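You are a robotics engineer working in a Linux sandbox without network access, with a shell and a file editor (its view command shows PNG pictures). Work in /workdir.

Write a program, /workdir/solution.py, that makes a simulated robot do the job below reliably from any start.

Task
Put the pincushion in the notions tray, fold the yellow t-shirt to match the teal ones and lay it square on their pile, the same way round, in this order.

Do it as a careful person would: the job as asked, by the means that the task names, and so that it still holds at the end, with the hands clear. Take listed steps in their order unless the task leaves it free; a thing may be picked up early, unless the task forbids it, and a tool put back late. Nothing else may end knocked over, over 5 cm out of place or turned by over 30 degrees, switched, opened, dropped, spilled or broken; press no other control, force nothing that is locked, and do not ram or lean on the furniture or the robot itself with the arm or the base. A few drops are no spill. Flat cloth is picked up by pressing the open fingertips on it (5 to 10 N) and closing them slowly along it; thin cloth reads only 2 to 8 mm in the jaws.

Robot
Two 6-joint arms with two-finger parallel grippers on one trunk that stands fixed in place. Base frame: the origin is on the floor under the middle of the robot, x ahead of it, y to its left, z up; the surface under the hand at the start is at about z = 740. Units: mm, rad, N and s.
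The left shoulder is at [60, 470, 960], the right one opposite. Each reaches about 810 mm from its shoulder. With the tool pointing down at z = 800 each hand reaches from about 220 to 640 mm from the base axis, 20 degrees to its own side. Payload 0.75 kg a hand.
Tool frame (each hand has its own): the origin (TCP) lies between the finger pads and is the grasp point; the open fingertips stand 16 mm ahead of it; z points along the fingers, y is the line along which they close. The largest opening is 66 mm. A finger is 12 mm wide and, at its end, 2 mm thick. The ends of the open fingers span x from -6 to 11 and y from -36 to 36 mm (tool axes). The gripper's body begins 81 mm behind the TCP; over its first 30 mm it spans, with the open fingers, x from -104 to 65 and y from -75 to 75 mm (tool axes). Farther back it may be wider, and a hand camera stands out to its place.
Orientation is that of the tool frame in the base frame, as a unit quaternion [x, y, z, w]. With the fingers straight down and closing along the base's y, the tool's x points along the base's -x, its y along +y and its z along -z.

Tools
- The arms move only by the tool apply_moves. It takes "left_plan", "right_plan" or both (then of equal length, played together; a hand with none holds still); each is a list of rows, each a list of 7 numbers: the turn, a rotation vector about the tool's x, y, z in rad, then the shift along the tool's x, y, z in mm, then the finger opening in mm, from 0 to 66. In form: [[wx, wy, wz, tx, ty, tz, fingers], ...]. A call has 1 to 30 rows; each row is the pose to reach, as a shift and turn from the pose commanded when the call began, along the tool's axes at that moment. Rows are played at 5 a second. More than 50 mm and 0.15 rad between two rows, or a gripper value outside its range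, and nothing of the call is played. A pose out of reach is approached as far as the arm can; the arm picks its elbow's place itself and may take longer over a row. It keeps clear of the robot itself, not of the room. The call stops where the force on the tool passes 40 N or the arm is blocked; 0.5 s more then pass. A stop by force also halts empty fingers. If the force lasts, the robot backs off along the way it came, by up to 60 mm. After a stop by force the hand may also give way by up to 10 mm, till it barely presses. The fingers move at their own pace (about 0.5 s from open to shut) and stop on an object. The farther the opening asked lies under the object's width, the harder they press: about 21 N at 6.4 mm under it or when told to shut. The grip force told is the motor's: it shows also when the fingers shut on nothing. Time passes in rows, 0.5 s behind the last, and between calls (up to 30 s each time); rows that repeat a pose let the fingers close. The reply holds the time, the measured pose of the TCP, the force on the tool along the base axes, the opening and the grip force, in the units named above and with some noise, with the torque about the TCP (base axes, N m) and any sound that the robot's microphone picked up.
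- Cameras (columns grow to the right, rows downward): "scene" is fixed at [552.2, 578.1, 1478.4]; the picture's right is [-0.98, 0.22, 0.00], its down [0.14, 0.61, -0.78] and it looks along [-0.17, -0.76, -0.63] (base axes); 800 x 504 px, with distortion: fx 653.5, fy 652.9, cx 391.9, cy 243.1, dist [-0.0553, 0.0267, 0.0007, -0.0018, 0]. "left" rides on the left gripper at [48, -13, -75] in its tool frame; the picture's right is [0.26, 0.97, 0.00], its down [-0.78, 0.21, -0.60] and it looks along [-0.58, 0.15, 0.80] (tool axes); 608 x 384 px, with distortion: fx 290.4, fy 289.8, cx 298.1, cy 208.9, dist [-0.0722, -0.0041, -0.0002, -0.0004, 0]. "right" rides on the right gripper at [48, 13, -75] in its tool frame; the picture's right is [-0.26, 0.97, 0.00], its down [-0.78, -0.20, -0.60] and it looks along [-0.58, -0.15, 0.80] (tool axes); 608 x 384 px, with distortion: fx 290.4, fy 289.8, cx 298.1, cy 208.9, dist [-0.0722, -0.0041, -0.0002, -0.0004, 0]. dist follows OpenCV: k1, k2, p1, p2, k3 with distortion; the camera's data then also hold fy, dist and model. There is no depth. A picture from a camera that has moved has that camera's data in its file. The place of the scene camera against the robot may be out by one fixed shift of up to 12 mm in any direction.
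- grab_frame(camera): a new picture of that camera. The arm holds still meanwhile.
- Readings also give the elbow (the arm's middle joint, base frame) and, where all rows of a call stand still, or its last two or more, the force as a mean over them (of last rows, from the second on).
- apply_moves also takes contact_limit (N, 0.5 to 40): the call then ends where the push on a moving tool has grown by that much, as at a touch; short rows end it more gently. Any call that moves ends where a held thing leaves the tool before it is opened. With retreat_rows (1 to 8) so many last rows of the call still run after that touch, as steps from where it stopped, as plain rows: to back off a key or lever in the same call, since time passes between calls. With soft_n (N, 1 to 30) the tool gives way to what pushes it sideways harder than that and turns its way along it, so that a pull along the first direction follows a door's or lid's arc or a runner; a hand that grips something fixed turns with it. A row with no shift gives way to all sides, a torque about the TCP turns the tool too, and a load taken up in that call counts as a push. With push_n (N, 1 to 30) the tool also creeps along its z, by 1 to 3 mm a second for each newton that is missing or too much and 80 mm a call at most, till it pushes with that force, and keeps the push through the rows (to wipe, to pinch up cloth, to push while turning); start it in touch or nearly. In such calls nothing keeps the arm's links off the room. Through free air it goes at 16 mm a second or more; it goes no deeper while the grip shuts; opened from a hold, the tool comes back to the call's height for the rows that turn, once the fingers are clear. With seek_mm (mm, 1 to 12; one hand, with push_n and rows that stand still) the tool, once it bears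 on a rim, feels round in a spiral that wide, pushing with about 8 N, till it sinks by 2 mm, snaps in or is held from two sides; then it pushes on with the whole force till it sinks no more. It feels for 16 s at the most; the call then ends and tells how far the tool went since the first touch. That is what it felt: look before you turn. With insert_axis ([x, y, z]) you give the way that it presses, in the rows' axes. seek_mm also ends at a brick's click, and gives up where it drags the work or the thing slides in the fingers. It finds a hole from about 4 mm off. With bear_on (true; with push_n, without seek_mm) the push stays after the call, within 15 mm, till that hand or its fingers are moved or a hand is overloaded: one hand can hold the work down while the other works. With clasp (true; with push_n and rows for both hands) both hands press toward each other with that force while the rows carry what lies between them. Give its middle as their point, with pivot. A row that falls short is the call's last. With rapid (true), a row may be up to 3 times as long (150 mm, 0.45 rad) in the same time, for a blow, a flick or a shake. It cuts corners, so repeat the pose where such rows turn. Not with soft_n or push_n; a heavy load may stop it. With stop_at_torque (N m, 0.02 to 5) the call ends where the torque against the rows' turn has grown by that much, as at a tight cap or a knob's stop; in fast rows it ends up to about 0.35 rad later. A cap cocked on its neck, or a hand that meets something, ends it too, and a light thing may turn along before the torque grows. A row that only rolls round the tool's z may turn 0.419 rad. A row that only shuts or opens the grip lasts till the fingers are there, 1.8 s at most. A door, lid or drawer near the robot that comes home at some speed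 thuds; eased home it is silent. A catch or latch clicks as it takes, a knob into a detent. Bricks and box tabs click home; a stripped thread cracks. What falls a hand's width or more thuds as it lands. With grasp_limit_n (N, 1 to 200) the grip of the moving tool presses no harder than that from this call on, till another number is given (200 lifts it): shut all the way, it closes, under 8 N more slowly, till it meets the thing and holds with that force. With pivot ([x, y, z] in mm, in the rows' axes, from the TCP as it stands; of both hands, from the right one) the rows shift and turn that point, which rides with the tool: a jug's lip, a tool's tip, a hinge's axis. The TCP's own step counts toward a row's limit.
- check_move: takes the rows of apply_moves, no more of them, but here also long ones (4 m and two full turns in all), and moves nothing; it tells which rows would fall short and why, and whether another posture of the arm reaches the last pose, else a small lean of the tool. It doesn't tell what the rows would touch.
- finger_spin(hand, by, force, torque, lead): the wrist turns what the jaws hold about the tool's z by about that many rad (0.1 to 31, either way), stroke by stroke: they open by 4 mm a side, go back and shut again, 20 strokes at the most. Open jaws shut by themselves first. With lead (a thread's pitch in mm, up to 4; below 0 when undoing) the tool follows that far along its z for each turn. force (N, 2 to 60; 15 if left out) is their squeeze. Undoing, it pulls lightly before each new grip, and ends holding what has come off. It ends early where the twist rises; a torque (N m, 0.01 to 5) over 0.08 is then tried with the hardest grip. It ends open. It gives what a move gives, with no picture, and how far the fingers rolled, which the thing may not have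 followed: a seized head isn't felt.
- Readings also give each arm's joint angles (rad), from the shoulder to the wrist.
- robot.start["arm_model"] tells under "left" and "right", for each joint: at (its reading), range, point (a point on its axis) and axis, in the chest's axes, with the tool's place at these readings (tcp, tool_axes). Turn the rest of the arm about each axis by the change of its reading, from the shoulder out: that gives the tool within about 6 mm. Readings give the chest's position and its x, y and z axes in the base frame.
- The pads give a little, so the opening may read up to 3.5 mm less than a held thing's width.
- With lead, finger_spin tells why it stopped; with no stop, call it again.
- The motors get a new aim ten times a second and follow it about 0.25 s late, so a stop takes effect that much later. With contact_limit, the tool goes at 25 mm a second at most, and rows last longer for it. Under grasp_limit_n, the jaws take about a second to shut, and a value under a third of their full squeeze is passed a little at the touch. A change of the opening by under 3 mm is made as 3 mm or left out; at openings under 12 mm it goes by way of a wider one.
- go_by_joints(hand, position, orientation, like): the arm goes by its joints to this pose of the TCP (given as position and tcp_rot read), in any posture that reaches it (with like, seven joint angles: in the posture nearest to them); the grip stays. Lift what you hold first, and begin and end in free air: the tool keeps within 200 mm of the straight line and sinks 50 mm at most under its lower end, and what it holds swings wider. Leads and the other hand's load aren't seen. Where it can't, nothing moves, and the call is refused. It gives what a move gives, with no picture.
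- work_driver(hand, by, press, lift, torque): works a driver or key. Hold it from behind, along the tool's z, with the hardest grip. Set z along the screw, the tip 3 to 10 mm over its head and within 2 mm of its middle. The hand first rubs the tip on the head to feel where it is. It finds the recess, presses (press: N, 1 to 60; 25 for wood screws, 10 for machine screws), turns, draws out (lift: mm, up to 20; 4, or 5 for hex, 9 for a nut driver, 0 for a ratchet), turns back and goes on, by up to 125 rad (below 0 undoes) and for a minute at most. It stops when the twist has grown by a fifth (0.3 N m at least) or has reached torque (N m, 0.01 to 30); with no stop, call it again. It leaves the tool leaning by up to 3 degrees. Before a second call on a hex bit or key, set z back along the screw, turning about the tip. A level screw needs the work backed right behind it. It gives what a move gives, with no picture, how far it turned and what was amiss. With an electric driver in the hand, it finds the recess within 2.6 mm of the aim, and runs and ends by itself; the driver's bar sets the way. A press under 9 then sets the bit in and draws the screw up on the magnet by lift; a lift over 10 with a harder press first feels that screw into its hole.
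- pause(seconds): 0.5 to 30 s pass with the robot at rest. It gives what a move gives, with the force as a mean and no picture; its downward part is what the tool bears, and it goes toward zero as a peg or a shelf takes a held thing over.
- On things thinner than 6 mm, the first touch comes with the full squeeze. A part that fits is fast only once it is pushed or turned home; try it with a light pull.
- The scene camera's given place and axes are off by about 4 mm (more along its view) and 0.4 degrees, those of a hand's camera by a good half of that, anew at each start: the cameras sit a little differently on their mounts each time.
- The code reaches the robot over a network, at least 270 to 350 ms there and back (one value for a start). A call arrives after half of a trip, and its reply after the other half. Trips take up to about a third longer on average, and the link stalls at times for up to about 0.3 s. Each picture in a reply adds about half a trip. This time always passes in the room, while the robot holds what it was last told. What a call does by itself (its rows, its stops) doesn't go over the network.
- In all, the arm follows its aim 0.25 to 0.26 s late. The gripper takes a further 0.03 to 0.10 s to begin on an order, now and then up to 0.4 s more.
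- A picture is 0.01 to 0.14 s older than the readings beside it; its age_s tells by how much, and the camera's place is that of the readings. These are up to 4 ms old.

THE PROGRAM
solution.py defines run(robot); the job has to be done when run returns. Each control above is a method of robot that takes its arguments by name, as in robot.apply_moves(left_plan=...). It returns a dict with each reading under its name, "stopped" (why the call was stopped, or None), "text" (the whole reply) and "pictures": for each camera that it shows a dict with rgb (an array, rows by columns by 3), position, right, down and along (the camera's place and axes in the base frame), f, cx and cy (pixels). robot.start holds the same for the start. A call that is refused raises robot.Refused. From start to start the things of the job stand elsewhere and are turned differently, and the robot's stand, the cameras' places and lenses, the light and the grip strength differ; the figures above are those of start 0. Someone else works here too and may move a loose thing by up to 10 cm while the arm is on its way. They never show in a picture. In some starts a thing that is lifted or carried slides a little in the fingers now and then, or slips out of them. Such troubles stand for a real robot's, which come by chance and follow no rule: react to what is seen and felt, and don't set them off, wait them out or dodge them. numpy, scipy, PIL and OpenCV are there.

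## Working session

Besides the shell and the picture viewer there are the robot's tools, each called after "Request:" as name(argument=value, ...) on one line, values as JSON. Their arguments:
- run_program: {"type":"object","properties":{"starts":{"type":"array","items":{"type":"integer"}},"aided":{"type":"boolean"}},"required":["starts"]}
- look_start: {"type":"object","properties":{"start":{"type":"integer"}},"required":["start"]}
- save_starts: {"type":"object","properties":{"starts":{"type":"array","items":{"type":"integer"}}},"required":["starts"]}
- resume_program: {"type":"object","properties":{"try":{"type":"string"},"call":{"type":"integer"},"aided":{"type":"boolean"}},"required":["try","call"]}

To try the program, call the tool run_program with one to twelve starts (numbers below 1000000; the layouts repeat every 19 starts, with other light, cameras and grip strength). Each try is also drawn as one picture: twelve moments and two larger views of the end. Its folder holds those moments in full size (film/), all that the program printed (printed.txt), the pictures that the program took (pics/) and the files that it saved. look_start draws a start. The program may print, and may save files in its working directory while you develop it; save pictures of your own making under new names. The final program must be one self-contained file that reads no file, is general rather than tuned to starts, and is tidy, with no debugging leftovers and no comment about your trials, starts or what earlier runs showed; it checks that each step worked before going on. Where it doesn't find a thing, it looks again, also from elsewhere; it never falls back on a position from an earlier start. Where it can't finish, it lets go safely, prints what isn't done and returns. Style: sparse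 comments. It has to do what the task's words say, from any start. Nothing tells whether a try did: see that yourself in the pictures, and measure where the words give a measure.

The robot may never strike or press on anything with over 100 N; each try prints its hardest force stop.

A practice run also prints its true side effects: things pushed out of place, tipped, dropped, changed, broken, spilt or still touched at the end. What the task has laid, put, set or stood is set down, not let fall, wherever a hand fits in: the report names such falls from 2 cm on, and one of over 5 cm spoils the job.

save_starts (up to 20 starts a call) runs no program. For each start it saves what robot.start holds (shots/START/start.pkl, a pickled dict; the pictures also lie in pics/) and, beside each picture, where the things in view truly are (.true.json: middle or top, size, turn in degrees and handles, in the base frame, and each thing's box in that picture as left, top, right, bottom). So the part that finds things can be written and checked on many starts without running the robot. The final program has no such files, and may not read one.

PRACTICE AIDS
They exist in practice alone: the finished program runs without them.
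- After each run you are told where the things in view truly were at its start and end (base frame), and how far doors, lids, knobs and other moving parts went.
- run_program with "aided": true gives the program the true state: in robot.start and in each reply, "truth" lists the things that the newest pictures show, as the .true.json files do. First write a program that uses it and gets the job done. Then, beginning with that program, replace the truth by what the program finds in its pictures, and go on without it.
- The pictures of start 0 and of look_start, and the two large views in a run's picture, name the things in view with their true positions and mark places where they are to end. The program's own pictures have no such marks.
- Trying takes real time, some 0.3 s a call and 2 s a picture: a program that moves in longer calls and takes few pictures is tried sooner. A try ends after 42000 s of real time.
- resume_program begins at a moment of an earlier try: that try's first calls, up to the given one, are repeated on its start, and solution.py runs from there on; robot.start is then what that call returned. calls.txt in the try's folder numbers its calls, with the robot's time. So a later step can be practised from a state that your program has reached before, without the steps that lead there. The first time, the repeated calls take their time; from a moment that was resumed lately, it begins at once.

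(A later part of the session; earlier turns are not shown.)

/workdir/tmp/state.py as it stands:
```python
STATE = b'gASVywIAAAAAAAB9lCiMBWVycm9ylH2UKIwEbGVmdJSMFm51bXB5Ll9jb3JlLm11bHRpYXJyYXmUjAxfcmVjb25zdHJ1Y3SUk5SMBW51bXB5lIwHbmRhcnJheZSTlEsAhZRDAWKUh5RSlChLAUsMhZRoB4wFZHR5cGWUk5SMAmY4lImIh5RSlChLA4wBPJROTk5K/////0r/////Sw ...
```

```bash
cd /workdir && cat dev/hooks.py dev/x1.py dev/x4.py tmp/e.py dev/build.sh dev/res.py dev/state.py
```

```text
import time, pickle, os, traceback
np.set_printoptions(suppress=True, linewidth=220, precision=1)
T0 = time.time(); DEV = dict(n=0, truth={}, calls=0)
def log(*a):
    with open("log.txt", "a") as f: print(*a, file=f)
def show(m): return np.ascontiguousarray(np.swapaxes(m, 0, 1)[::-1, ::-1])
class Spy:
    def __init__(s, robot): s.r = robot; s.start = robot.start; s.Refused = robot.Refused; s.note(robot.start)
    def note(s, r):
        for t in r.get("truth", []) or []:
            n = t["name"]
            if "teal" in n: n = "teal_top" if t["centre"][2] > 760 else "teal_low"
            if n == "notions tray" and "top" not in t: continue
            DEV["truth"][n] = t
        if "t" in r: DEV["t"] = r["t"]
        return r
    def __getattr__(s, k):
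        def f(**kw):
            DEV["calls"] += 1
            return s.note(getattr(s.r, k)(**kw))
        return f
BALLS = np.array([(0, 48, -110, 32), (0, -48, -110, 32), (0, 0, -110, 36), (50, 0, -95, 24), (-98, 0, -140, 34), (-55, 0, -145, 22), (0, 0, -160, 40), (0, 0, -216, 48), (0, 0, -50, 25)], float)
def balls(h, a):
    R = tool(a[3], a[4:6]); _, pts = joint_lines(h, a[:3] - FINGERTIP * R[:, 2], R)
    return np.vstack([a[:3] + BALLS[:, :3] @ R.T, np.linspace(pts[3], pts[2], 6)]), np.r_[BALLS[:, 3], [48] * 6]
def hand_gap(aims):
    (p, r), (q, s) = (balls(h, aims[h]) for h in HANDS); return (norm(p[:, None] - q) - r[:, None] - s).min()
_move = Rig.move
def move(self, ways, **o):
    rows = self.plan(ways); g = min(hand_gap({**self.aim, **row}) for row in rows)
    if g < 25: log("  GAP", round(g))
    r = _move(self, ways, **o)
    odd = [l for l in self.last["text"].split("\n") if l and not l.startswith(("t:", "left_", "right_", "chest", "left joints allow", "right joints allow", "stop"))]
    if odd: log("  TEXT", odd)
    log(f"  c{DEV['calls']} t={self.last['t']:.1f} w={time.time()-T0:.0f}", *[f"| {h[0]} {self.aim[h].round().astype(int).tolist()} err {self.tip(h)-self.aim[h][:3]} F {np.array(self.last[h+'_ft_force']).round().astype(int)} op {self.opening(h)}" for h in ways], r or "")
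    return r
Rig.move = move
_view = Rig.view
def view(self, hand):
    v = _view(self, hand); DEV["n"] += 1; v.n = DEV["n"]
    pickle.dump(dict(hand=hand, place=v.place, axes=v.axes, K=v.K, dist=v.dist, R=v.R, lines=v.lines, read_place=v.read_place, read_axes=v.read_axes,
                     jpg=cv2.imencode(".png", np.clip(v.rgb * 180, 0, 255).astype(np.uint8))[1], truth=dict(DEV["truth"]), call=DEV["calls"]), open(f"v{v.n:03d}_{hand}.pkl", "wb"))
    return v
Rig.view = view
def mosaic(views, height=5):
    acc = np.zeros(GRID.shape[:2] + (3,), np.float32); W = np.zeros(GRID.shape[:2], np.float32)
    for v in views:
        rgb, seen = top_down(v, height); w = seen * (1.0 / (60 + norm(GRID - v.place[:2]))) ** 6 * 1e14 * np.minimum(depth_in(seen), 20) * np.where(rgb.max(2) < .28, 1e-3, 1)
        acc += rgb * w[..., None]; W += w
    return np.clip(acc / np.maximum(W, 1e-20)[..., None] * 225, 0, 255).astype(np.uint8)[:, :, ::-1].copy()
def shot(job, name, marks=(), views=None, height=5, box=(170, 770, -290, 370), lines=()):
    im = mosaic(views or job.views, height); px = lambda p: tuple(int(round(c)) for c in (np.asarray(p[:2]) - ORIGIN) / CELL)
    Y = DEV["truth"].get("yellow t-shirt")
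    if Y:
        for c, col in zip(Y["own_corners"] + [Y["neck"]], [(255, 0, 0), (255, 200, 0), (0, 0, 255), (255, 0, 255), (0, 160, 0)]): cv2.circle(im, px(c), 2, col, -1)
    for m in marks: cv2.drawMarker(im, px(m), (0, 0, 0), cv2.MARKER_TILTED_CROSS, 6)
    for l in lines: cv2.polylines(im, [np.array([px(p) for p in l])], True, (200, 0, 0), 1)
    a, b = px(box[::2]), px(box[1::2]); im = show(im[max(a[1], 0):b[1], max(a[0], 0):b[0]])
    DEV["s"] = DEV.get("s", 0) + 1; cv2.imwrite(f"m{DEV['s']:02d}_{name}.png", im)
    pickle.dump(dict(error=job.rig.error, sides=job.sides, pile=job.pile and vars(job.pile), tray=job.tray and vars(job.tray)), open("state.pkl", "wb"))
    log(f"SHOT {DEV['s']} {name} c{DEV['calls']} v{DEV['n']}", {k: Y[k] for k in ("own_corners", "neck", "lies_open", "top_z", "corners")} if Y else "")
def scene(job, name):
    r = job.rig.robot.grab_frame(camera="scene"); DEV["s"] = DEV.get("s", 0) + 1
    cv2.imwrite(f"s{DEV['s']:02d}_{name}.png", r["pictures"]["scene"]["rgb"][:, :, ::-1])
    Y = DEV["truth"].get("yellow t-shirt")
    log(f"SCENE {DEV['s']} {name} c{DEV['calls']}", {k: Y[k] for k in ("own_corners", "neck", "top_z")} if Y else "")
def hand_pic(job, hand, name):
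    v = job.rig.view(hand); DEV["s"] = DEV.get("s", 0) + 1
    cv2.imwrite(f"s{DEV['s']:02d}_{name}.png", np.clip(v.rgb * 220, 0, 255).astype(np.uint8)[:, :, ::-1])
def restore(job):
    import base64; S = pickle.loads(base64.b64decode(STATE)); job.set_table(S["error"], S["sides"])
    job.pile, job.tray = Box(**S["pile"]), Box(**S["tray"])
    for h in HANDS: job.rig.adopt(h, job.rig.opening(h))
def layout(robot):
    return int(np.argmin(norm(np.array(STARTS) - robot.start["left_position"])))
STARTS = [[288.4,18.2,1037.7],[347.8,56.5,970.0],[342.8,85.1,1005.0],[285.6,46.8,1056.9],[351.0,38.0,1004.6],[347.5,64.6,1024.0],[340.4,94.2,1029.4],[351.7,21.0,969.2],[336.0,109.4,1001.5],[286.6,39.9,1045.4],[341.7,88.3,970.6],[327.7,132.1,1031.3],[321.6,147.2,1045.0],[331.7,122.3,1008.4],[344.3,75.4,970.4],[333.5,116.2,1030.3],[324.5,141.7,1061.6],[338.0,103.2,971.2],[275.7,86.8,1047.9]]
def run(robot):
    job = Job(Spy(robot))
    try: experiment(job, layout(robot))
    except Exception:
        log(traceback.format_exc()); print(traceback.format_exc()[-300:])
    print("wall", round(time.time() - T0), "t", DEV.get("t"))
def own(): return np.array(DEV["truth"]["yellow t-shirt"]["own_corners"])[:, :2]
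def which(p): d = norm(own() - p); return f"{['hem0','hem1','A','B'][d.argmin()]}@{d.min():.0f}"
def tip_of_heap(job):
    o = outline(job.shirt); core = grow(grow(job.shirt, -44), 44)
    out = lookup(depth_in(~core), o)
    return o[np.argmax(out + 0.1 * o[:, 1])]
def out_grip(hand, xy): return (xy, heading(outward(hand, xy)), 0)
def stretch_lay(job, gap, yc, x0, x1, high, low=35):
    rig = job.rig; now = {h: rig.aim[h] for h in HANDS}
    xm = np.mean([now[h][0] for h in HANDS]); span = min(norm(now["left"][:2] - now["right"][:2]), gap)
    P = lambda h, x, g, z: way((x, yc + SIGN[h] * g / 2, TABLE + z), -20 * SIGN[h])
    r = rig.move({h: [job.rise(h, 40), P(h, min(xm, 560), span - 25, 200), P(h, (x0 + xm) / 2, gap, high), P(h, x0, gap, high)] for h in HANDS})
    log("gap", gap, norm(rig.tip("left") - rig.tip("right"))); scene(job, "hang2")
    r = r or rig.move({h: [P(h, x1, gap - 5, low), P(h, x1, gap - 20, 14)] for h in HANDS})
    job.release(HANDS); return r
def experiment(job, L):
    rig = job.rig; T = DEV["truth"]
    N = L in (8, 6, 13, 9, 12); collar_grip = L in (17, 14, 11)
    views = job.survey(); near, far, right, left = job.sides
    log("sides", job.sides, "err", {h: np.r_[np.degrees(e[:9]), e[9:]] for h, e in rig.error.items()})
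    log("cushion", job.cushion, T["pincushion"]["centre"], "tray", job.tray.centre, T["notions tray"]["top"], "pile", vars(job.pile), T["teal_top"])
    job.put_cushion_away()
    log("cushion", job.cushion, T["pincushion"]["centre"], "tray", vars(job.tray), T["notions tray"]["top"])
    v = [job.look_at("right", job.pile.centre, 300, yaw) for yaw in (0, 50)]; job.pile = find_pile(v, job.top)[0]; log("pile", vars(job.pile), T["teal_top"])
    job.see_shirt(); A = tip_of_heap(job); shot(job, "heap", [A]); log("tip", which(A))
    lo, hi = job.free_width(near, 520); yc = max(0, lo + 235); log("free", lo, hi, yc)
    log("pinch", job.pinch({"left": out_grip("left", job.inset(A, 10))}, clear=120))
    lo = max(lo + 55, -190); hi = min(hi - 50, 290); x = max(near + 130, 370)
    if N:
        rig.move({"left": [job.rise("left", 120), way((x + 20, max(lo + 30, -130), 1270))]}); scene(job, "hang1")
        rig.move({"left": [way((x, hi, 775))]})
    else:
        rig.move({"left": [job.rise("left", 120), way((x + 20, hi, 1270))]}); scene(job, "hang1")
        rig.move({"left": [way((x, lo, 770))]})
    held = rig.tip("left")[:2]; job.release(["left"])
    for attempt in range(3):
        job.see_shirt(); o = outline(job.shirt)
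        if attempt == 0:
            a = o[np.argmax(norm(o - held))]; b = o[np.argmax(norm(o - a))]
        else:
            C = own(); onrim = norm(C[:2, None] - o).min(axis=1); log("hem", norm(C[0] - C[1]), onrim)
            if norm(C[0] - C[1]) > 215 and onrim.max() < 25: break
            a, b = C[2], C[3]
        a, b = sorted([a, b], key=lambda p: -p[1]); shot(job, "line", [a, b]); log("ends", which(a), which(b), norm(a - b))
        ga, gb = job.inset(a, 10), job.inset(b, 10)
        log("pinch", job.pinch({"left": out_grip("left", ga), "right": out_grip("right", gb)}, clear=80))
        stretch_lay(job, min(norm(ga - gb) + 25, 430), yc, 650, near + 75, 400)
    for attempt in range(2):
        job.see_shirt(); C = own(); a, b = sorted([C[0], C[1]], key=lambda p: -p[1]); shot(job, "hem", [a, b])
        ga, gb = job.inset(a, 12), job.inset(b, 12)
        log("pinch", job.pinch({"left": (ga, -15, 0), "right": (gb, 15, 0)}, clear=70))
        if N:
            yc = max(0, job.free_width(near + 230, near + 420)[0] + 235); stretch_lay(job, 275, yc, 690, near + 30, 440, 25)
        else: stretch_lay(job, 275, yc, near - 15, near + 410, 440, 25)
        job.see_shirt(); shot(job, "flat"); log("area", area(job.shirt))
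        if T["yellow t-shirt"]["lies_open"] > 0.8 or N: break
    C = own(); hem = (C[0] + C[1]) / 2; u = left_of(unit(C[0] - C[1])); u = u * np.sign(u @ (GRID[job.shirt].mean(axis=0) - hem))
    v = left_of(u) * np.sign(left_of(u)[1]); W = lambda a, b: hem + a * u + b * v
    loc = lambda P: (P - hem) @ np.array([u, v]).T
    yaw0 = heading(-left_of(v)); F = 86
    def fold(h, xy, to, apex, tilt=0):
        ok = job.pinch({h: (xy, yaw0, tilt)}, clear=60); log("fold pinch", ok)
        rig.move({h: [job.rise(h, 12), way(at(xy + .3 * (to - xy), apex)), way(at(xy + .65 * (to - xy), apex)), way(at(to, 16))]}, step=30); job.release([h], 30)
    for h in HANDS:
        sg = SIGN[h]; o = loc(outline(job.shirt)); side = o[(o[:, 1] * sg > 0)]
        e = (side[(side[:, 0] > 10) & (side[:, 0] < 50), 1] * sg).max(); sl = side[side[:, 1] * sg > (side[:, 1] * sg).max() - 18].mean(axis=0); log("edge", e, "sleeve", sl)
        rig.move({other(h): [job.rise(other(h), 70), ASIDE[other(h)]]})
        fold(h, W(22, sg * (e - 6)), W(22, sg * (2 * F - e + 6)), 40)
        s = abs(sl[1]); fold(h, W(sl[0], sg * s), W(sl[0], sg * (2 * F - s)), 0.75 * (s - F))
        job.see_shirt(); shot(job, "side_" + h)
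    o = loc(outline(job.shirt)); Ln = o[:, 0].max(); band = o[(o[:, 0] > 5) & (o[:, 0] < 50)]; e = {"left": band[:, 1].max(), "right": band[:, 1].min()}; log("strip", Ln, e, o[:, 1].min(), o[:, 1].max())
    g = {h: e[h] - SIGN[h] * 10 for h in HANDS}
    log("pinch", job.pinch({h: (W(20, g[h]), yaw0, -18 * SIGN[h]) for h in HANDS}, clear=60))
    end = Ln - 15 - 20; lean = {h: -18 * SIGN[h] * v for h in HANDS}
    rig.move({h: [job.rise(h, 15)] + [way(at(W(20 + f * (end - 20), g[h]), z), lean=lean[h]) for f, z in ((.25, 110), (.5, 150), (.8, 100), (1, 28))] for h in HANDS}, step=35)
    scene(job, "half"); job.release(HANDS, 30)
    job.see_shirt(); B = Box.around(job.shirt, near=u); shot(job, "packet"); log("packet", vars(B))
    rig.move({"left": [ASIDE["left"]]})
    sg = 1 if collar_grip else -1; o = B.local(outline(job.shirt)); mid = o[(abs(o[:, 1]) < 15) & (o[:, 0] * sg > 0)]; edge = abs(mid[:, 0]).mean()
    into = -sg * B.axis; yaw = wrap(heading(into) - 90, 180) % 180
    grip = B.point(sg * (edge - (12 if collar_grip else 6))); tilt = 15 * np.sign(into @ left_of(toward(yaw)))
    log("pinch", job.pinch({"right": (grip, yaw, tilt)}, opening=56, clear=70))
    d = sg * job.pile.axis; end = job.pile.centre + d * (edge - 8)
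    yaw1 = rig.aim["right"][3] + wrap(heading(d) - heading(into)); yaw1 = wrap(yaw1); log("yaw", yaw, yaw1)
    rig.move({"right": [job.rise("right", 20), way(at(grip + 40 * into, 140)), way(at(grip + 80 * into, 265))]}, step=35); scene(job, "packet_up")
    rig.move({"right": [way(at(end - 215 * d, 265), yaw1)]}, step=35); scene(job, "packet_over")
    rig.move({"right": [way(at(end - 190 * d, 225)), way(at(end, 62))]}, step=30); scene(job, "packet_down"); job.release(["right"], 40)
    job.views = [job.look_at("right", job.pile.centre, 300, yaw) for yaw in (0, 50)]; c = job.pile.centre
    shot(job, "end", height=50, box=(c[0] - 200, c[0] + 200, c[1] - 220, c[1] + 220), lines=[[job.pile.point(a * 99.5, b * 90) for a, b in ((1, 1), (1, -1), (-1, -1), (-1, 1))]])
    job.overlook()
def own(): return np.array(DEV["truth"]["yellow t-shirt"]["own_corners"])[:, :2]
class Frame:
    def __init__(s, o, u): s.o, s.u = o, u; s.v = left_of(u) * np.sign(left_of(u)[1])
    def __call__(s, a, b): return s.o + a * s.u + b * s.v
    def loc(s, P): return (P - s.o) @ np.array([s.u, s.v]).T
def frame(job):
    C = own(); hem = (C[0] + C[1]) / 2; u = left_of(unit(C[0] - C[1])); W = Frame(hem, u * np.sign(u @ (GRID[job.shirt].mean(axis=0) - hem))); o = W.loc(outline(job.shirt))
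    band = o[(o[:, 0] > 80) & (o[:, 0] < 180)]; mid = (np.median(band[band[:, 1] > 0, 1]) + np.median(band[band[:, 1] < 0, 1])) / 2
    return Frame(W(np.median(o[(abs(o[:, 1]) < 70) & (o[:, 0] < 80), 0]), mid), W.u)
def half(job):
    rig = job.rig; W = frame(job); o = W.loc(outline(job.shirt))
    M = o[:, 0].max() - 200; band = o[abs(o[:, 0] - M) < 15, 1]; V = {"left": band.max() - 14, "right": band.min() + 14}; log("half", M, V)
    log("pinch", job.pinch({k: job.grip(k, W(M, V[k]), heading(SIGN[k] * W.v), 32) for k in HANDS}))
    P = lambda k, du, z, step=30: way(at(W(M + du, V[k] + 3 * SIGN[k]), z), step=step)
    rig.move({k: [job.rise(k, 12), P(k, 50, 120), P(k, 150, 195)] for k in HANDS}); scene(job, "apex")
    rig.move({k: [P(k, 150, 160), P(k, 30, 36), P(k, -15, 14)] for k in HANDS})
    job.release(HANDS); job.see_shirt(); shot(job, "half")
    return refit(job, Frame(W(M, 0), W.u))
def refit(job, W):
    o = W.loc(outline(job.shirt)); e = o[(abs(o[:, 1]) < 70) & (o[:, 0] < 70)]; k = np.polyfit(e[:, 1], e[:, 0], 1); log("refit", k)
    return Frame(W(k[1], 0), unit(W.u - k[0] * W.v))
def sides(job, W, F=76):
    rig = job.rig; yaw0 = heading(-left_of(W.v))
    for h in HANDS:
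        sg = SIGN[h]; o = W.loc(outline(job.shirt)); line = o[abs(o[:, 1] - sg * F) < 4]
        ends = [line[:, 0].min() + 10, line[:, 0].max() - 14]
        far = int(W.u[0] > 0); U = {h: ends[far], other(h): ends[1 - far]}; log("side", U)
        g = {k: job.grip(k, W(U[k], sg * F), yaw0, 34) for k in HANDS}; g[other(h)][4:6] = 22 * toward(yaw0)
        log("pinch", job.pinch(g))
        T = {k: U[k] + 2 * np.sign(U[k] - 100) for k in HANDS}
        P = lambda k, dv, z: way(at(W(T[k], sg * (F - dv)), z), lean=(22 + z / 10) * toward(yaw0) * (k != h), step=30)
        rig.move({k: [job.rise(k, 12), P(k, 40, 90), P(k, 120, 185), P(k, 135, 150)] for k in HANDS}); scene(job, "apex")
        rig.move({k: [P(k, 80, 52), P(k, 45, 28), P(k, 0, 16)] for k in HANDS})
        job.release(HANDS, 34); job.see_shirt(); shot(job, "side_" + h)
def end_shot(job):
    job.views = [job.look_at("right", job.pile.centre, 300, yaw) for yaw in (0, 50)]; c = job.pile.centre
    shot(job, "end", height=50, box=(c[0] - 170, c[0] + 170, c[1] - 170, c[1] + 170), lines=[[job.pile.point(a * 99.5, b * 90) for a, b in ((1, 1), (1, -1), (-1, -1), (-1, 1))]])
    scene(job, "end")
def transfer(job, u, back=85):
    rig = job.rig; B = Box.around(job.shirt, near=u); log("packet", vars(B)); rig.move({"left": [ASIDE["left"]]})
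    a = B.length / 2 - back; grip = B.point(a); yaw = heading(B.axis) % 180 - 90; yaw += 180 * (yaw < 0)
    log("pinch", job.pinch({"right": job.grip("right", grip, yaw, 66)}))
    d = job.pile.axis; end = job.pile.point(a); yaw1 = wrap(rig.aim["right"][3] + heading(d) - heading(B.axis)); log("yaw", yaw, yaw1)
    rig.move({"right": [job.rise("right", 15), way(at(grip, 150), step=25)]}); scene(job, "up")
    rig.move({"right": [way(at(end - 70 * d, 150), yaw1, step=30)]}); scene(job, "over")
    rig.move({"right": [way(at(end - 65 * d, 118), step=20), way(at(end + 8 * d, 70), step=15), way(at(end, 55), step=8)]}); scene(job, "down")
    rig.move({"right": [way(at(end, 42), step=5)] + [way(at(end, 42 + .3 * k), opening=o) for k, o in enumerate((14, 26, 38, 52, 66, 66))] + [way(at(end, 110), step=15)]})
    end_shot(job)
def experiment(job, L):
    restore(job); job.see_shirt(); W = half(job); sides(job, W); transfer(job, W.u)
#!/bin/sh
cd /workdir; cat src/[a-y]_*.py dev/hooks.py "$@" > solution.py; python3 -c "import ast;ast.parse(open('solution.py').read())"; wc -l solution.py
import sys,glob,cv2,numpy as np
# res.py run_dir [cols] [crop x0,y0,x1,y1 for scene pics] [height]
run=sys.argv[1]; cols=int(sys.argv[2]) if len(sys.argv)>2 else 4; crop=list(map(int,sys.argv[3].split(','))) if len(sys.argv)>3 and sys.argv[3]!='-' else None; H=int(sys.argv[4]) if len(sys.argv)>4 else 400
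ims=[]
for f in sorted(glob.glob(f'runs/{run}/[ms][0-9]*.png'),key=lambda f:f.split('/')[-1][1:]):
    im=cv2.imread(f)
    if im.shape[1]==800 and crop: im=im[crop[1]:crop[3],crop[0]:crop[2]]
    if f.split('/')[-1][0]=='m' and im.shape[1]==330: im=im[20:,40:310]
    s=H/im.shape[0]; im=cv2.resize(im,None,fx=s,fy=s,interpolation=cv2.INTER_CUBIC if s>1 else cv2.INTER_AREA)[:H]; cv2.putText(im,f.split('/')[-1][1:-4],(3,14),0,0.5,(0,160,0),1); ims.append(im)
rows=[np.hstack(ims[i:i+cols]) for i in range(0,len(ims),cols)]; W=max(r.shape[1] for r in rows)
cv2.imwrite('tmp/a.png',np.vstack([cv2.copyMakeBorder(r,0,0,0,W-r.shape[1],0) for r in rows]))
import sys,os,base64
exec(open('/workdir/dev/loadv.py').read())
run=sys.argv[1]
if os.path.exists(run+'/state.pkl'): b=open(run+'/state.pkl','rb').read()
else:
    V=views(run,range(1,14)); e,s,_=calibrate(V); T=V[-1].truth; t=T['teal_top']; r=T['notions tray']
    b=pickle.dumps(dict(error=e,sides=s,pile=dict(centre=np.array(t['centre'][:2]),axis=toward(t['yaw']+90),length=199,width=180),tray=dict(centre=np.array(r['top'][:2]),axis=toward(r['yaw']),length=170,width=110))); print(s,e)
open('/workdir/tmp/state.py','w').write(f'STATE = {base64.b64encode(b)!r}\n')
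```

Request:
resume_program(try="006_start14", call=104, aided=true)

```text
start 14: the program ran to its end; ended at 336 s after 48 calls; force stops 0; side effects: none; picture: runs/011_start14/film.png
truly, at the start (base frame, mm): pincushion middle [427.0, 165.0, 756.0], turned -106.0 degrees; notions tray top [609.0, -320.0, 745.0], turned -62.0 degrees; yellow t-shirt middle [494.0, -9.0, 770.0], its own corners (two of the hem, then the upper outer ends) [[439.0, -27.0, 741.0], [449.0, 36.0, 741.0], [471.0, 86.0, 741.0], [539.0, -24.0, 741.0]], the middle of its top edge [479.0, 42.0, 772.0], 22% lying open; folded teal t-shirt middle [375.0, -326.0, 770.0], turned -102.0 degrees; folded teal t-shirt middle [366.0, -332.0, 750.0], turned -104.0 degrees
truly, at the end (base frame, mm): pincushion middle [589.0, -311.0, 761.0], turned 177.0 degrees; notions tray top [609.0, -320.0, 745.0], turned -62.0 degrees; yellow t-shirt middle [399.0, -283.0, 789.0], its own corners (two of the hem, then the upper outer ends) [[418.0, -228.0, 742.0], [447.0, -242.0, 752.0], [400.0, -325.0, 793.0], [405.0, -353.0, 793.0]], the middle of its top edge [470.0, -349.0, 788.0], 28% lying open; folded teal t-shirt middle [375.0, -326.0, 770.0], turned -102.0 degrees; folded teal t-shirt middle [366.0, -332.0, 750.0], turned -104.0 degrees; notions tray middle [609.0, -320.0, 751.0], turned -62.0 degrees
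wall 697 t 334.1
```

```bash
cd /workdir && python3 dev/res.py 011_start14 5 100,40,560,440 370 && cut -c1-260 runs/011_start14/log.txt | head -80
```

```text
  c1 t=217.4 w=2 | l [329, 178, 1137, -3, -18, -11, 66] err [-6.2  1.7 14.6] F [ 9 -6  5] op 65.6 | r [345, -142, 1150, -19, -19, 21, 66] err [-3.  -2.4 14.1] F [ 1 -1  3] op 64.0 
half 184.78097648923114 {'left': np.float64(128.21098951420103), 'right': np.float64(-129.47093418964226)}
  c6 t=225.8 w=9 | l [458, 130, 762, 92, 0, 0, 32] err [-0.  -0.1 -1.5] F [ 2 -1  2] op 33.2 | r [466, -128, 762, -88, 0, 0, 32] err [-0.9 -0.5 -0.8] F [-1 -2  2] op 33.6 
  c7 t=229.5 w=34 | l [455, 132, 732, 92, 0, 0, 0] err [ 3.4 -4.6  8.7] F [-6  5  6] op 4.4 | r [463, -130, 732, -88, 0, 0, 0] err [ 3.7  5.6 11.8] F [-8 -5  9] op 4.4 
pinch True
  c8 t=232.6 w=60 | l [308, 128, 935, 92, 0, 0, 0] err [-0.8 -1.2  0.7] F [ 6 -7  0] op 2.8 | r [316, -135, 935, -88, 0, 0, 0] err [-0.2 -1.1 -1.7] F [5 6 0] op 4.0 
SCENE 1 apex c9 {'own_corners': [[345.0, 135.0, 771.0], [332.0, -129.0, 759.0], [323.0, -160.0, 817.0], [301.0, 157.0, 822.0]], 'neck': [300.0, -12.0, 754.0], 'top_z': 946.0}
  c10 t=236.3 w=86 | l [473, 133, 754, 92, 0, 0, 0] err [-0.7  2.3  0.1] F [-8  5  2] op 2.8 | r [481, -130, 754, -88, 0, 0, 0] err [ 0.8  0.3 -1.3] F [-8 -7  2] op 3.6 
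  c11 t=238.5 w=101 | l [473, 133, 804, 92, 0, 0, 30] err [1.5 0.8 1.9] F [-1  0 -4] op 29.6 | r [481, -130, 804, -88, 0, 0, 30] err [ 1.3 -0.5  0.2] F [-1  0 -4] op 29.6 
  c12 t=243.0 w=103 | l [329, 178, 1137, -3, -18, -11, 66] err [-0.9 -0.1 -0.3] F [ 0  0 -4] op 63.6 | r [345, -142, 1150, -19, -19, 21, 66] err [-0.8 -0.  -0.5] F [-9 -6 -7] op 65.6 
SHOT 2 half c14 v4 {'own_corners': [[340.0, 147.0, 745.0], [348.0, -129.0, 741.0], [388.0, -162.0, 741.0], [381.0, 169.0, 748.0]], 'neck': [298.0, -14.0, 742.0], 'lies_open': 0.52, 'top_z': 768.0, 'corners': [[489.0, -140.0, 758.0], [490.0, 148.0, 745.0], [339
refit [ -0.  -34.5]
side {'left': np.float64(14.990383646966174), 'right': np.float64(171.01386022354413)}
  GAP 23
  c15 t=248.6 w=110 | l [482, 79, 762, 0, 0, 0, 34] err [-0.3  0.9 -1.1] F [ 2 -1  2] op 33.6 | r [326, 79, 762, 0, 22, 0, 34] err [-1.9 -3.3 -3.3] F [-2 -3  2] op 33.6 
  c16 t=252.5 w=153 | l [479, 81, 732, 0, 0, 0, 0] err [ 4.5 -4.6 10.7] F [-6  6  9] op 2.8 | r [324, 76, 732, 0, 22, 0, 0] err [ 3.9  5.4 15.1] F [ -4 -12  12] op 6.8 
pinch True
  c17 t=255.7 w=181 | l [483, -56, 890, 0, 18, -22, 0] err [-0.4  2.2 -2.9] F [-9 13 -1] op 2.4 | r [323, -56, 890, 0, 37, 0, 0] err [ 1.   0.1 -1.4] F [1 2 2] op 3.2 
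SCENE 3 apex c18 {'own_corners': [[514.0, -88.0, 742.0], [335.0, -108.0, 741.0], [389.0, -160.0, 741.0], [373.0, -17.0, 784.0]], 'neck': [302.0, -50.0, 805.0], 'top_z': 898.0}
  c19 t=258.9 w=207 | l [484, 79, 756, 0, 0, 0, 0] err [-0.2  2.3  0.6] F [  9 -10  -3] op 2.4 | r [324, 79, 756, 0, 24, 0, 0] err [-0.7 -0.5  0.1] F [ -4 -13   2] op 3.2 
  c20 t=261.1 w=223 | l [484, 79, 806, 0, 0, 0, 34] err [1.  1.8 1.2] F [ 0  0 -4] op 33.6 | r [324, 79, 806, 0, 24, 0, 34] err [-1.5 -0.4 -0.1] F [ 0  0 -5] op 34.4 
  c21 t=264.4 w=225 | l [329, 178, 1137, -3, -18, -11, 66] err [-0.3 -0.4  0.3] F [ 1 -2 -2] op 66.0 | r [345, -142, 1150, -19, -19, 21, 66] err [-1.8 -2.9  0.1] F [-9 -6 -7] op 66.0 
SHOT 4 side_left c23 v6 {'own_corners': [[514.0, -74.0, 742.0], [336.0, -106.0, 741.0], [393.0, -156.0, 741.0], [382.0, 25.0, 750.0]], 'neck': [300.0, 2.0, 742.0], 'lies_open': 0.44, 'top_z': 781.0, 'corners': [[494.0, -130.0, 755.0], [492.0, 81.0, 741.0], [30
side {'right': np.float64(-7.618845059922201), 'left': np.float64(168.37941261132647)}
  c24 t=269.8 w=234 | l [328, -73, 762, 0, 22, 0, 34] err [-2.1  5.3 -5.5] F [-3  9  3] op 34.0 | r [504, -73, 762, 0, 2, 0, 34] err [2.5 0.6 1.4] F [-11 -10   1] op 34.0 
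  c25 t=273.6 w=273 | l [326, -69, 732, 0, 22, 0, 0] err [ 3.6 -3.9 10.4] F [-2 10 10] op 4.4 | r [501, -76, 732, 0, 2, 0, 0] err [ 3.5  8.2 15.1] F [-8 -7 10] op 4.4 
pinch True
  c26 t=276.8 w=301 | l [327, 62, 890, 0, 37, 0, 0] err [-0.1 -0.8 -1.6] F [0 0 2] op 4.4 | r [507, 62, 890, 0, 21, 25, 0] err [0.3 0.6 2.5] F [-4 -6  1] op 2.0 
SCENE 5 apex c27 {'own_corners': [[515.0, -62.0, 756.0], [541.0, 2.0, 748.0], [397.0, 23.0, 764.0], [384.0, 21.0, 749.0]], 'neck': [304.0, 69.0, 833.0], 'top_z': 901.0}
  c28 t=280.0 w=326 | l [326, -73, 756, 0, 24, 0, 0] err [-1.2  2.1  1.1] F [-3 12  2] op 4.4 | r [506, -73, 756, 0, 1, 1, 0] err [0.7 0.1 0.1] F [-9 -7  2] op 2.0 
  c29 t=282.2 w=344 | l [326, -73, 806, 0, 24, 0, 34] err [-1.3 -1.5  2.7] F [ 1 -5 -4] op 34.4 | r [506, -73, 806, 0, 2, 2, 34] err [ 0.9 -0.5  2.2] F [ 6  6 -3] op 34.0 
  c30 t=285.4 w=346 | l [329, 178, 1137, -3, -18, -11, 66] err [-0.1 -0.8 -2.4] F [-8  5 -6] op 66.0 | r [345, -142, 1150, -19, -19, 21, 66] err [ 1.4  1.7 -1.2] F [-1  0 -4] op 66.0 
SHOT 6 side_right c32 v8 {'own_corners': [[521.0, -85.0, 750.0], [543.0, -17.0, 744.0], [400.0, -1.0, 762.0], [384.0, 14.0, 747.0]], 'neck': [301.0, -11.0, 742.0], 'lies_open': 0.33, 'top_z': 793.0, 'corners': [[513.0, 60.0, 750.0], [306.0, 82.0, 744.0], [289.
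packet {'centre': array([430.,   0.]), 'axis': array([-1.,  0.]), 'length': 276.0, 'width': 160.0}
  c33 t=289.2 w=350 | l [260, 260, 1100, -30, 0, 0, 66] err [ 0.6 -1.8  0.5] F [ 4 -3  4] op 66.0 
  c34 t=294.2 w=356 | r [377, 0, 762, 90, 0, 0, 66] err [-2.4 -1.1 -0.7] F [1 1 3] op 66.0 
  c35 t=298.2 w=394 | r [375, -3, 732, 90, 0, 0, 0] err [ 9.6  5.7 13.7] F [ 5  3 11] op 8.8 
pinch True
yaw 90.0 -102.0
  c36 t=300.6 w=419 | r [377, 0, 890, 90, 0, 0, 0] err [-0.3 -1.5 -6.3] F [ 0 -1 -4] op 4.8 
SCENE 7 up c37 {'own_corners': [[444.0, -76.0, 748.0], [458.0, -8.0, 745.0], [373.0, -2.0, 879.0], [368.0, 20.0, 883.0]], 'neck': [343.0, -18.0, 870.0], 'top_z': 912.0}
  c39 t=313.4 w=552 | r [358, -322, 890, -102, 0, 0, 0] err [-0.5  0.5 -1.5] F [ 7  3 -1] op 4.4 
SCENE 8 over c40 {'own_corners': [[420.0, -227.0, 742.0], [450.0, -239.0, 752.0], [356.0, -316.0, 884.0], [358.0, -342.0, 884.0]], 'neck': [378.0, -307.0, 863.0], 'top_z': 914.0}
  c41 t=317.3 w=593 | r [427, -337, 795, -102, 0, 0, 0] err [ 0.9 -0.2  0.5] F [1 0 3] op 4.4 
SCENE 9 down c42 {'own_corners': [[419.0, -227.0, 742.0], [449.0, -240.0, 752.0], [425.0, -331.0, 790.0], [418.0, -359.0, 795.0]], 'neck': [450.0, -339.0, 785.0], 'top_z': 829.0}
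  c43 t=326.4 w=690 | r [427, -337, 850, -102, 0, 0, 66] err [ 0.8 -0.5 -0.6] F [ 0  0 -4] op 66.0 
  c44 t=330.8 w=693 | r [285, -326, 1040, 0, -12, 0, 66] err [ 0.4 -1.1  0.3] F [ 0  0 -4] op 66.0 
  c46 t=334.1 w=695 | r [317, -395, 1040, 50, -8, -9, 66] err [-0.  -1.1  2.8] F [0 1 1] op 66.0 
SHOT 10 end c47 v10 {'own_corners': [[418.0, -228.0, 742.0], [447.0, -242.0, 752.0], [400.0, -325.0, 793.0], [405.0, -353.0, 793.0]], 'neck': [470.0, -349.0, 788.0], 'lies_open': 0.28, 'top_z': 830.0, 'corners': [[470.0, -394.0, 778.0], [420.0, -126.0, 758.0],
SCENE 11 end c48 {'own_corners': [[418.0, -228.0, 742.0], [447.0, -242.0, 752.0], [400.0, -325.0, 793.0], [405.0, -353.0, 793.0]], 'neck': [470.0, -349.0, 788.0], 'top_z': 830.0}
```

View /workdir/tmp/a.png

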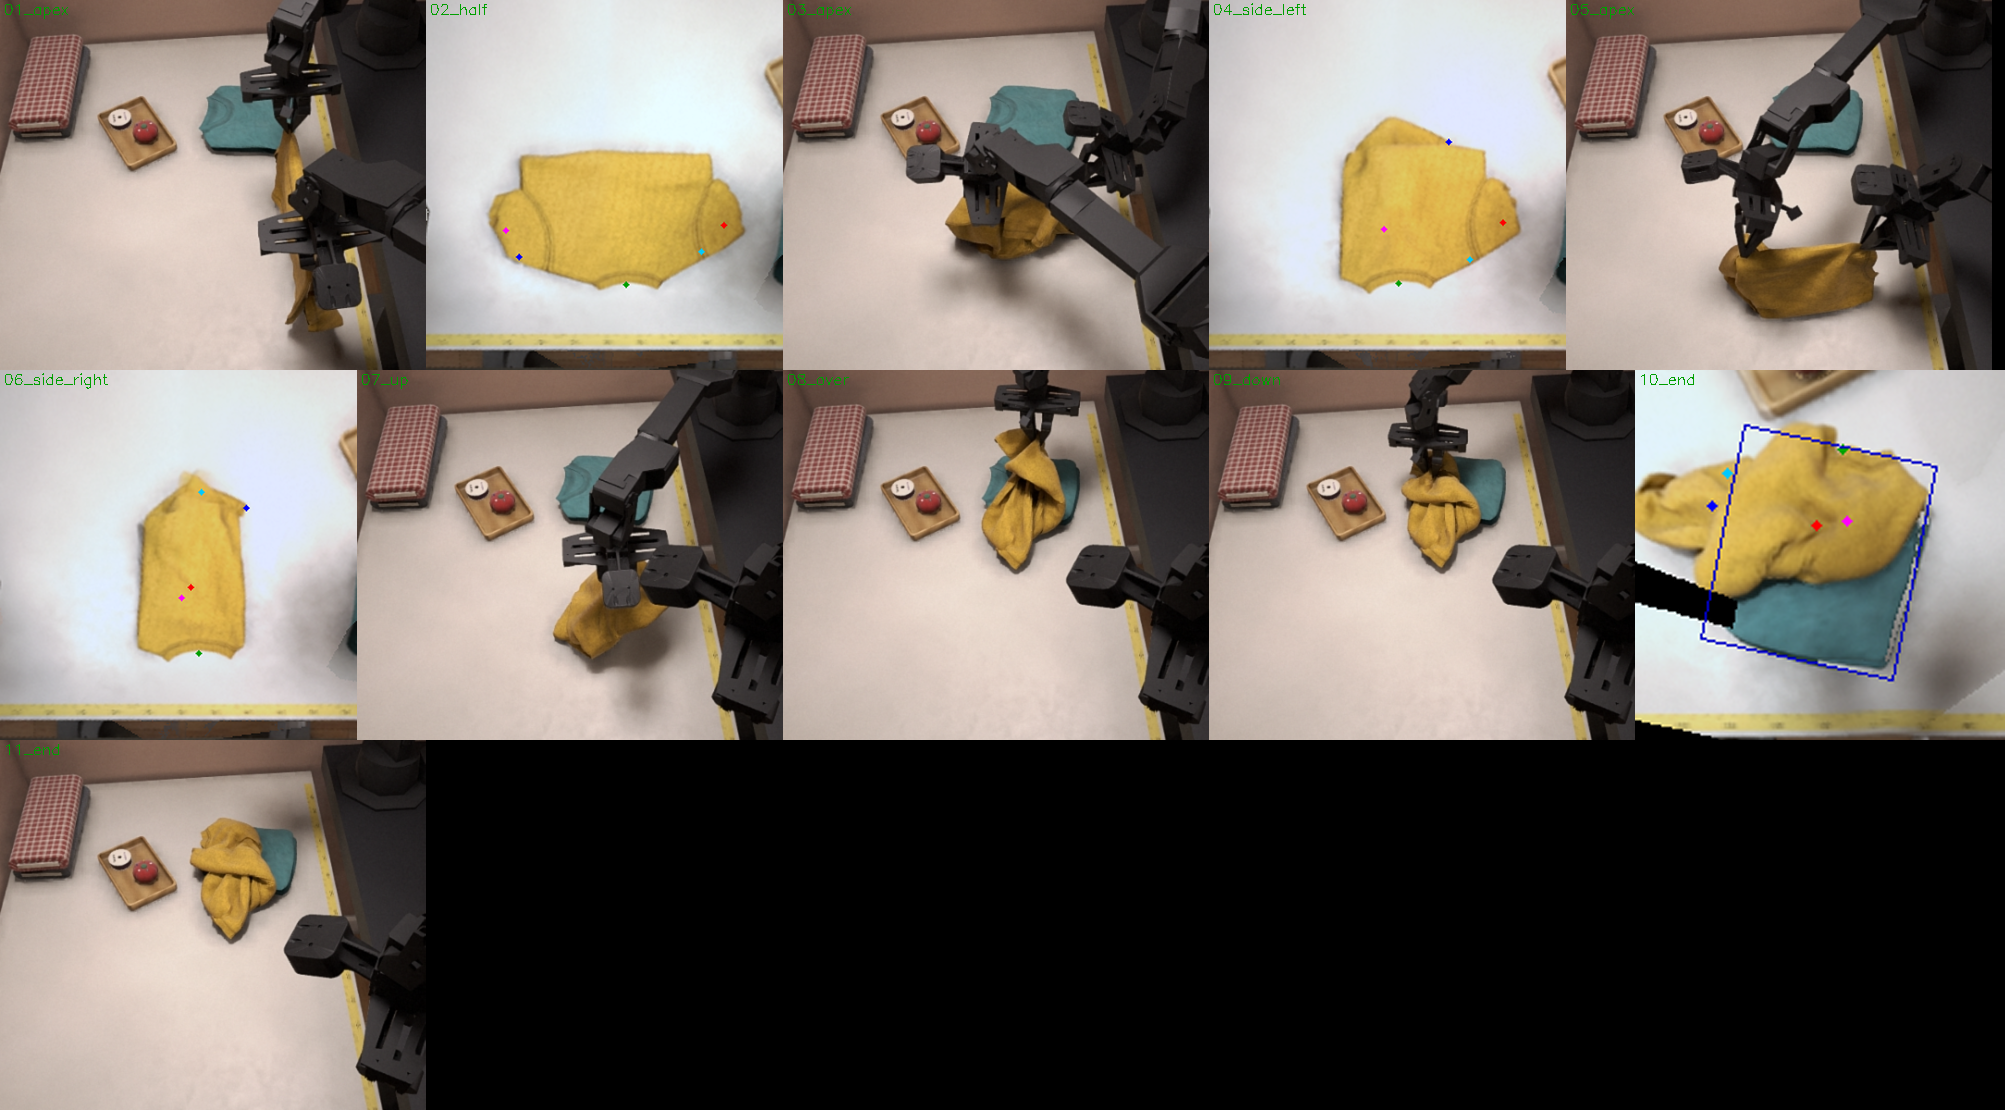

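```bash
cd /workdir && ls runs && cat dev/x3.py dev/layouts.py && python3 dev/res.py 010_start14 5 100,40,560,440 370
```

```text
002_start8
004_start36
004_start6
004_start8
005_start1
005_start12
005_start36
005_start4
005_start6
005_start8
006_start0
006_start1
006_start11
006_start12
006_start13
006_start14
006_start36
006_start6
006_start8
006_start9
007_start0
007_start1
007_start14
007_start8
008_start14
009_start14
010_start14
011_start14
def own(): return np.array(DEV["truth"]["yellow t-shirt"]["own_corners"])[:, :2]
def frame(job):
    C = own(); hem = (C[0] + C[1]) / 2; u = left_of(unit(C[0] - C[1])); u = u * np.sign(u @ (GRID[job.shirt].mean(axis=0) - hem))
    v = left_of(u) * np.sign(left_of(u)[1]); o = (outline(job.shirt) - hem) @ np.array([u, v]).T
    band = o[(o[:, 0] > 80) & (o[:, 0] < 180)]; mid = (np.median(band[band[:, 1] > 0, 1]) + np.median(band[band[:, 1] < 0, 1])) / 2
    u0 = np.median(o[(abs(o[:, 1]) < 70) & (o[:, 0] < 80), 0]); return hem + mid * v + u0 * u, u, v
def sides(job):
    rig = job.rig; hem, u, v = frame(job); W = lambda a, b: hem + a * u + b * v; loc = lambda P: (P - hem) @ np.array([u, v]).T
    yaw0 = heading(-left_of(v)); F = 79
    for h in HANDS:
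        sg = SIGN[h]; o = loc(outline(job.shirt)); line = o[abs(o[:, 1] - sg * F) < 4]
        ends = [line[:, 0].min() + 12, line[:, 0].max() - 18]
        far = int(u[0] > 0); U = {h: ends[far], other(h): ends[1 - far]}; log("side", U)
        log("pinch", job.pinch({k: job.grip(k, W(U[k], sg * F), yaw0, 26) for k in HANDS}))
        T = {k: U[k] + 4 * np.sign(U[k] - 190) for k in HANDS}
        P = lambda k, dv, z, step=30: way(at(W(T[k], sg * (F - dv)), z), step=step)
        rig.move({k: [job.rise(k, 12), P(k, 40, 90), P(k, 130, 185), P(k, 150, 150)] for k in HANDS}); scene(job, "apex")
        rig.move({k: [P(k, 80, 45), P(k, 45, 22), P(k, 0, 11)] for k in HANDS})
        job.release(HANDS); job.see_shirt(); shot(job, "side_" + h)
def half(job):
    rig = job.rig; hem, u, v = frame(job); W = lambda a, b: hem + a * u + b * v; o = (outline(job.shirt) - hem) @ np.array([u, v]).T
    M = o[:, 0].max() - 197; band = o[abs(o[:, 0] - M) < 15, 1]; V = {"left": band.max() - 14, "right": band.min() + 14}; log("half", M, V)
    log("pinch", job.pinch({k: job.grip(k, W(M, V[k]), heading(SIGN[k] * v), 34) for k in HANDS}))
    P = lambda k, du, z, step=30: way(at(W(M + du, V[k] + 3 * SIGN[k]), z), step=step)
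    rig.move({k: [job.rise(k, 12), P(k, 50, 130), P(k, 150, 215)] for k in HANDS}); scene(job, "apex")
    rig.move({k: [P(k, 140, 170), P(k, 10, 40), P(k, -25, 18)] for k in HANDS})
    job.release(HANDS); job.see_shirt(); shot(job, "half")
    return u
def end_shot(job):
    job.views = [job.look_at("right", job.pile.centre, 300, yaw) for yaw in (0, 50)]; c = job.pile.centre
    shot(job, "end", height=50, box=(c[0] - 170, c[0] + 170, c[1] - 170, c[1] + 170), lines=[[job.pile.point(a * 99.5, b * 90) for a, b in ((1, 1), (1, -1), (-1, -1), (-1, 1))]])
    scene(job, "end")
def transfer_mid(job, u):
    rig = job.rig; B = Box.around(job.shirt, near=u); log("packet", vars(B)); rig.move({"left": [ASIDE["left"]]})
    grip = B.point(-B.length / 2 + 16); yaw = heading(B.axis) % 180 - 90; yaw += 180 * (yaw < 0)
    log("pinch", job.pinch({"right": job.grip("right", grip, yaw, 40)}))
    d = job.pile.axis; end = job.pile.point(-99 + 12); yaw1 = wrap(rig.aim["right"][3] + heading(d) - heading(B.axis)); log("yaw", yaw, yaw1)
    rig.move({"right": [job.rise("right", 15), way(at(grip + 50 * B.axis, 130), step=30), way(at(grip + 130 * B.axis, 265), step=30)]}); scene(job, "up")
    rig.move({"right": [way(at(end + 195 * d, 265), yaw1, step=30)]}); scene(job, "over")
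    rig.move({"right": [way(at(end + 185 * d, 215), step=20), way(at(end + 30 * d, 75), step=25), way(at(end, 58), step=20)]}); scene(job, "down"); job.release(["right"], 40)
    end_shot(job)
import json,glob,numpy as np,pickle
def things(s):
    T={}
    for f in glob.glob(f'shots/{s}/pics/*.true.json'):
        for t in json.load(open(f))['things']:
            n=t['name']
            if 'teal' in n: n='teal_top' if t['centre'][2]>760 else 'teal_low'
            if n=='notions tray' and 'top' not in t: continue
            T[n]=t
    return T
def box(c,size,yaw):
    a=np.radians(yaw); R=np.array([[np.cos(a),-np.sin(a)],[np.sin(a),np.cos(a)]])
    return np.array(c[:2])+np.array([[1,1],[1,-1],[-1,-1],[-1,1]])*np.array(size[:2])/2@R.T
if __name__=='__main__':
  for s in range(19):
    T=things(s); T.update({k:v for k,v in things(s+19).items() if k not in T})
    tr=T['notions tray']; p=T['teal_top']; Y=T['yellow t-shirt']
    B=box(tr['top'],[170,110],tr['yaw']); P=box(p['centre'],p['size'],p['yaw'])
    A=np.array(Y['own_corners'][2])
    print(s,'pin',T['pincushion']['centre'][:2],'heap',Y['centre'][:2],'A',A[:2],'dR %.0f dL %.0f'%(np.hypot(*(A[:2]-[60,-470])),np.hypot(*(A[:2]-[60,470]))),'pile',p['centre'][:2],p['yaw'],'left',P[P[:,1].argmax()].round(),'tray',tr['top'][:2],'left',B[B[:,1].argmax()].round())
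```

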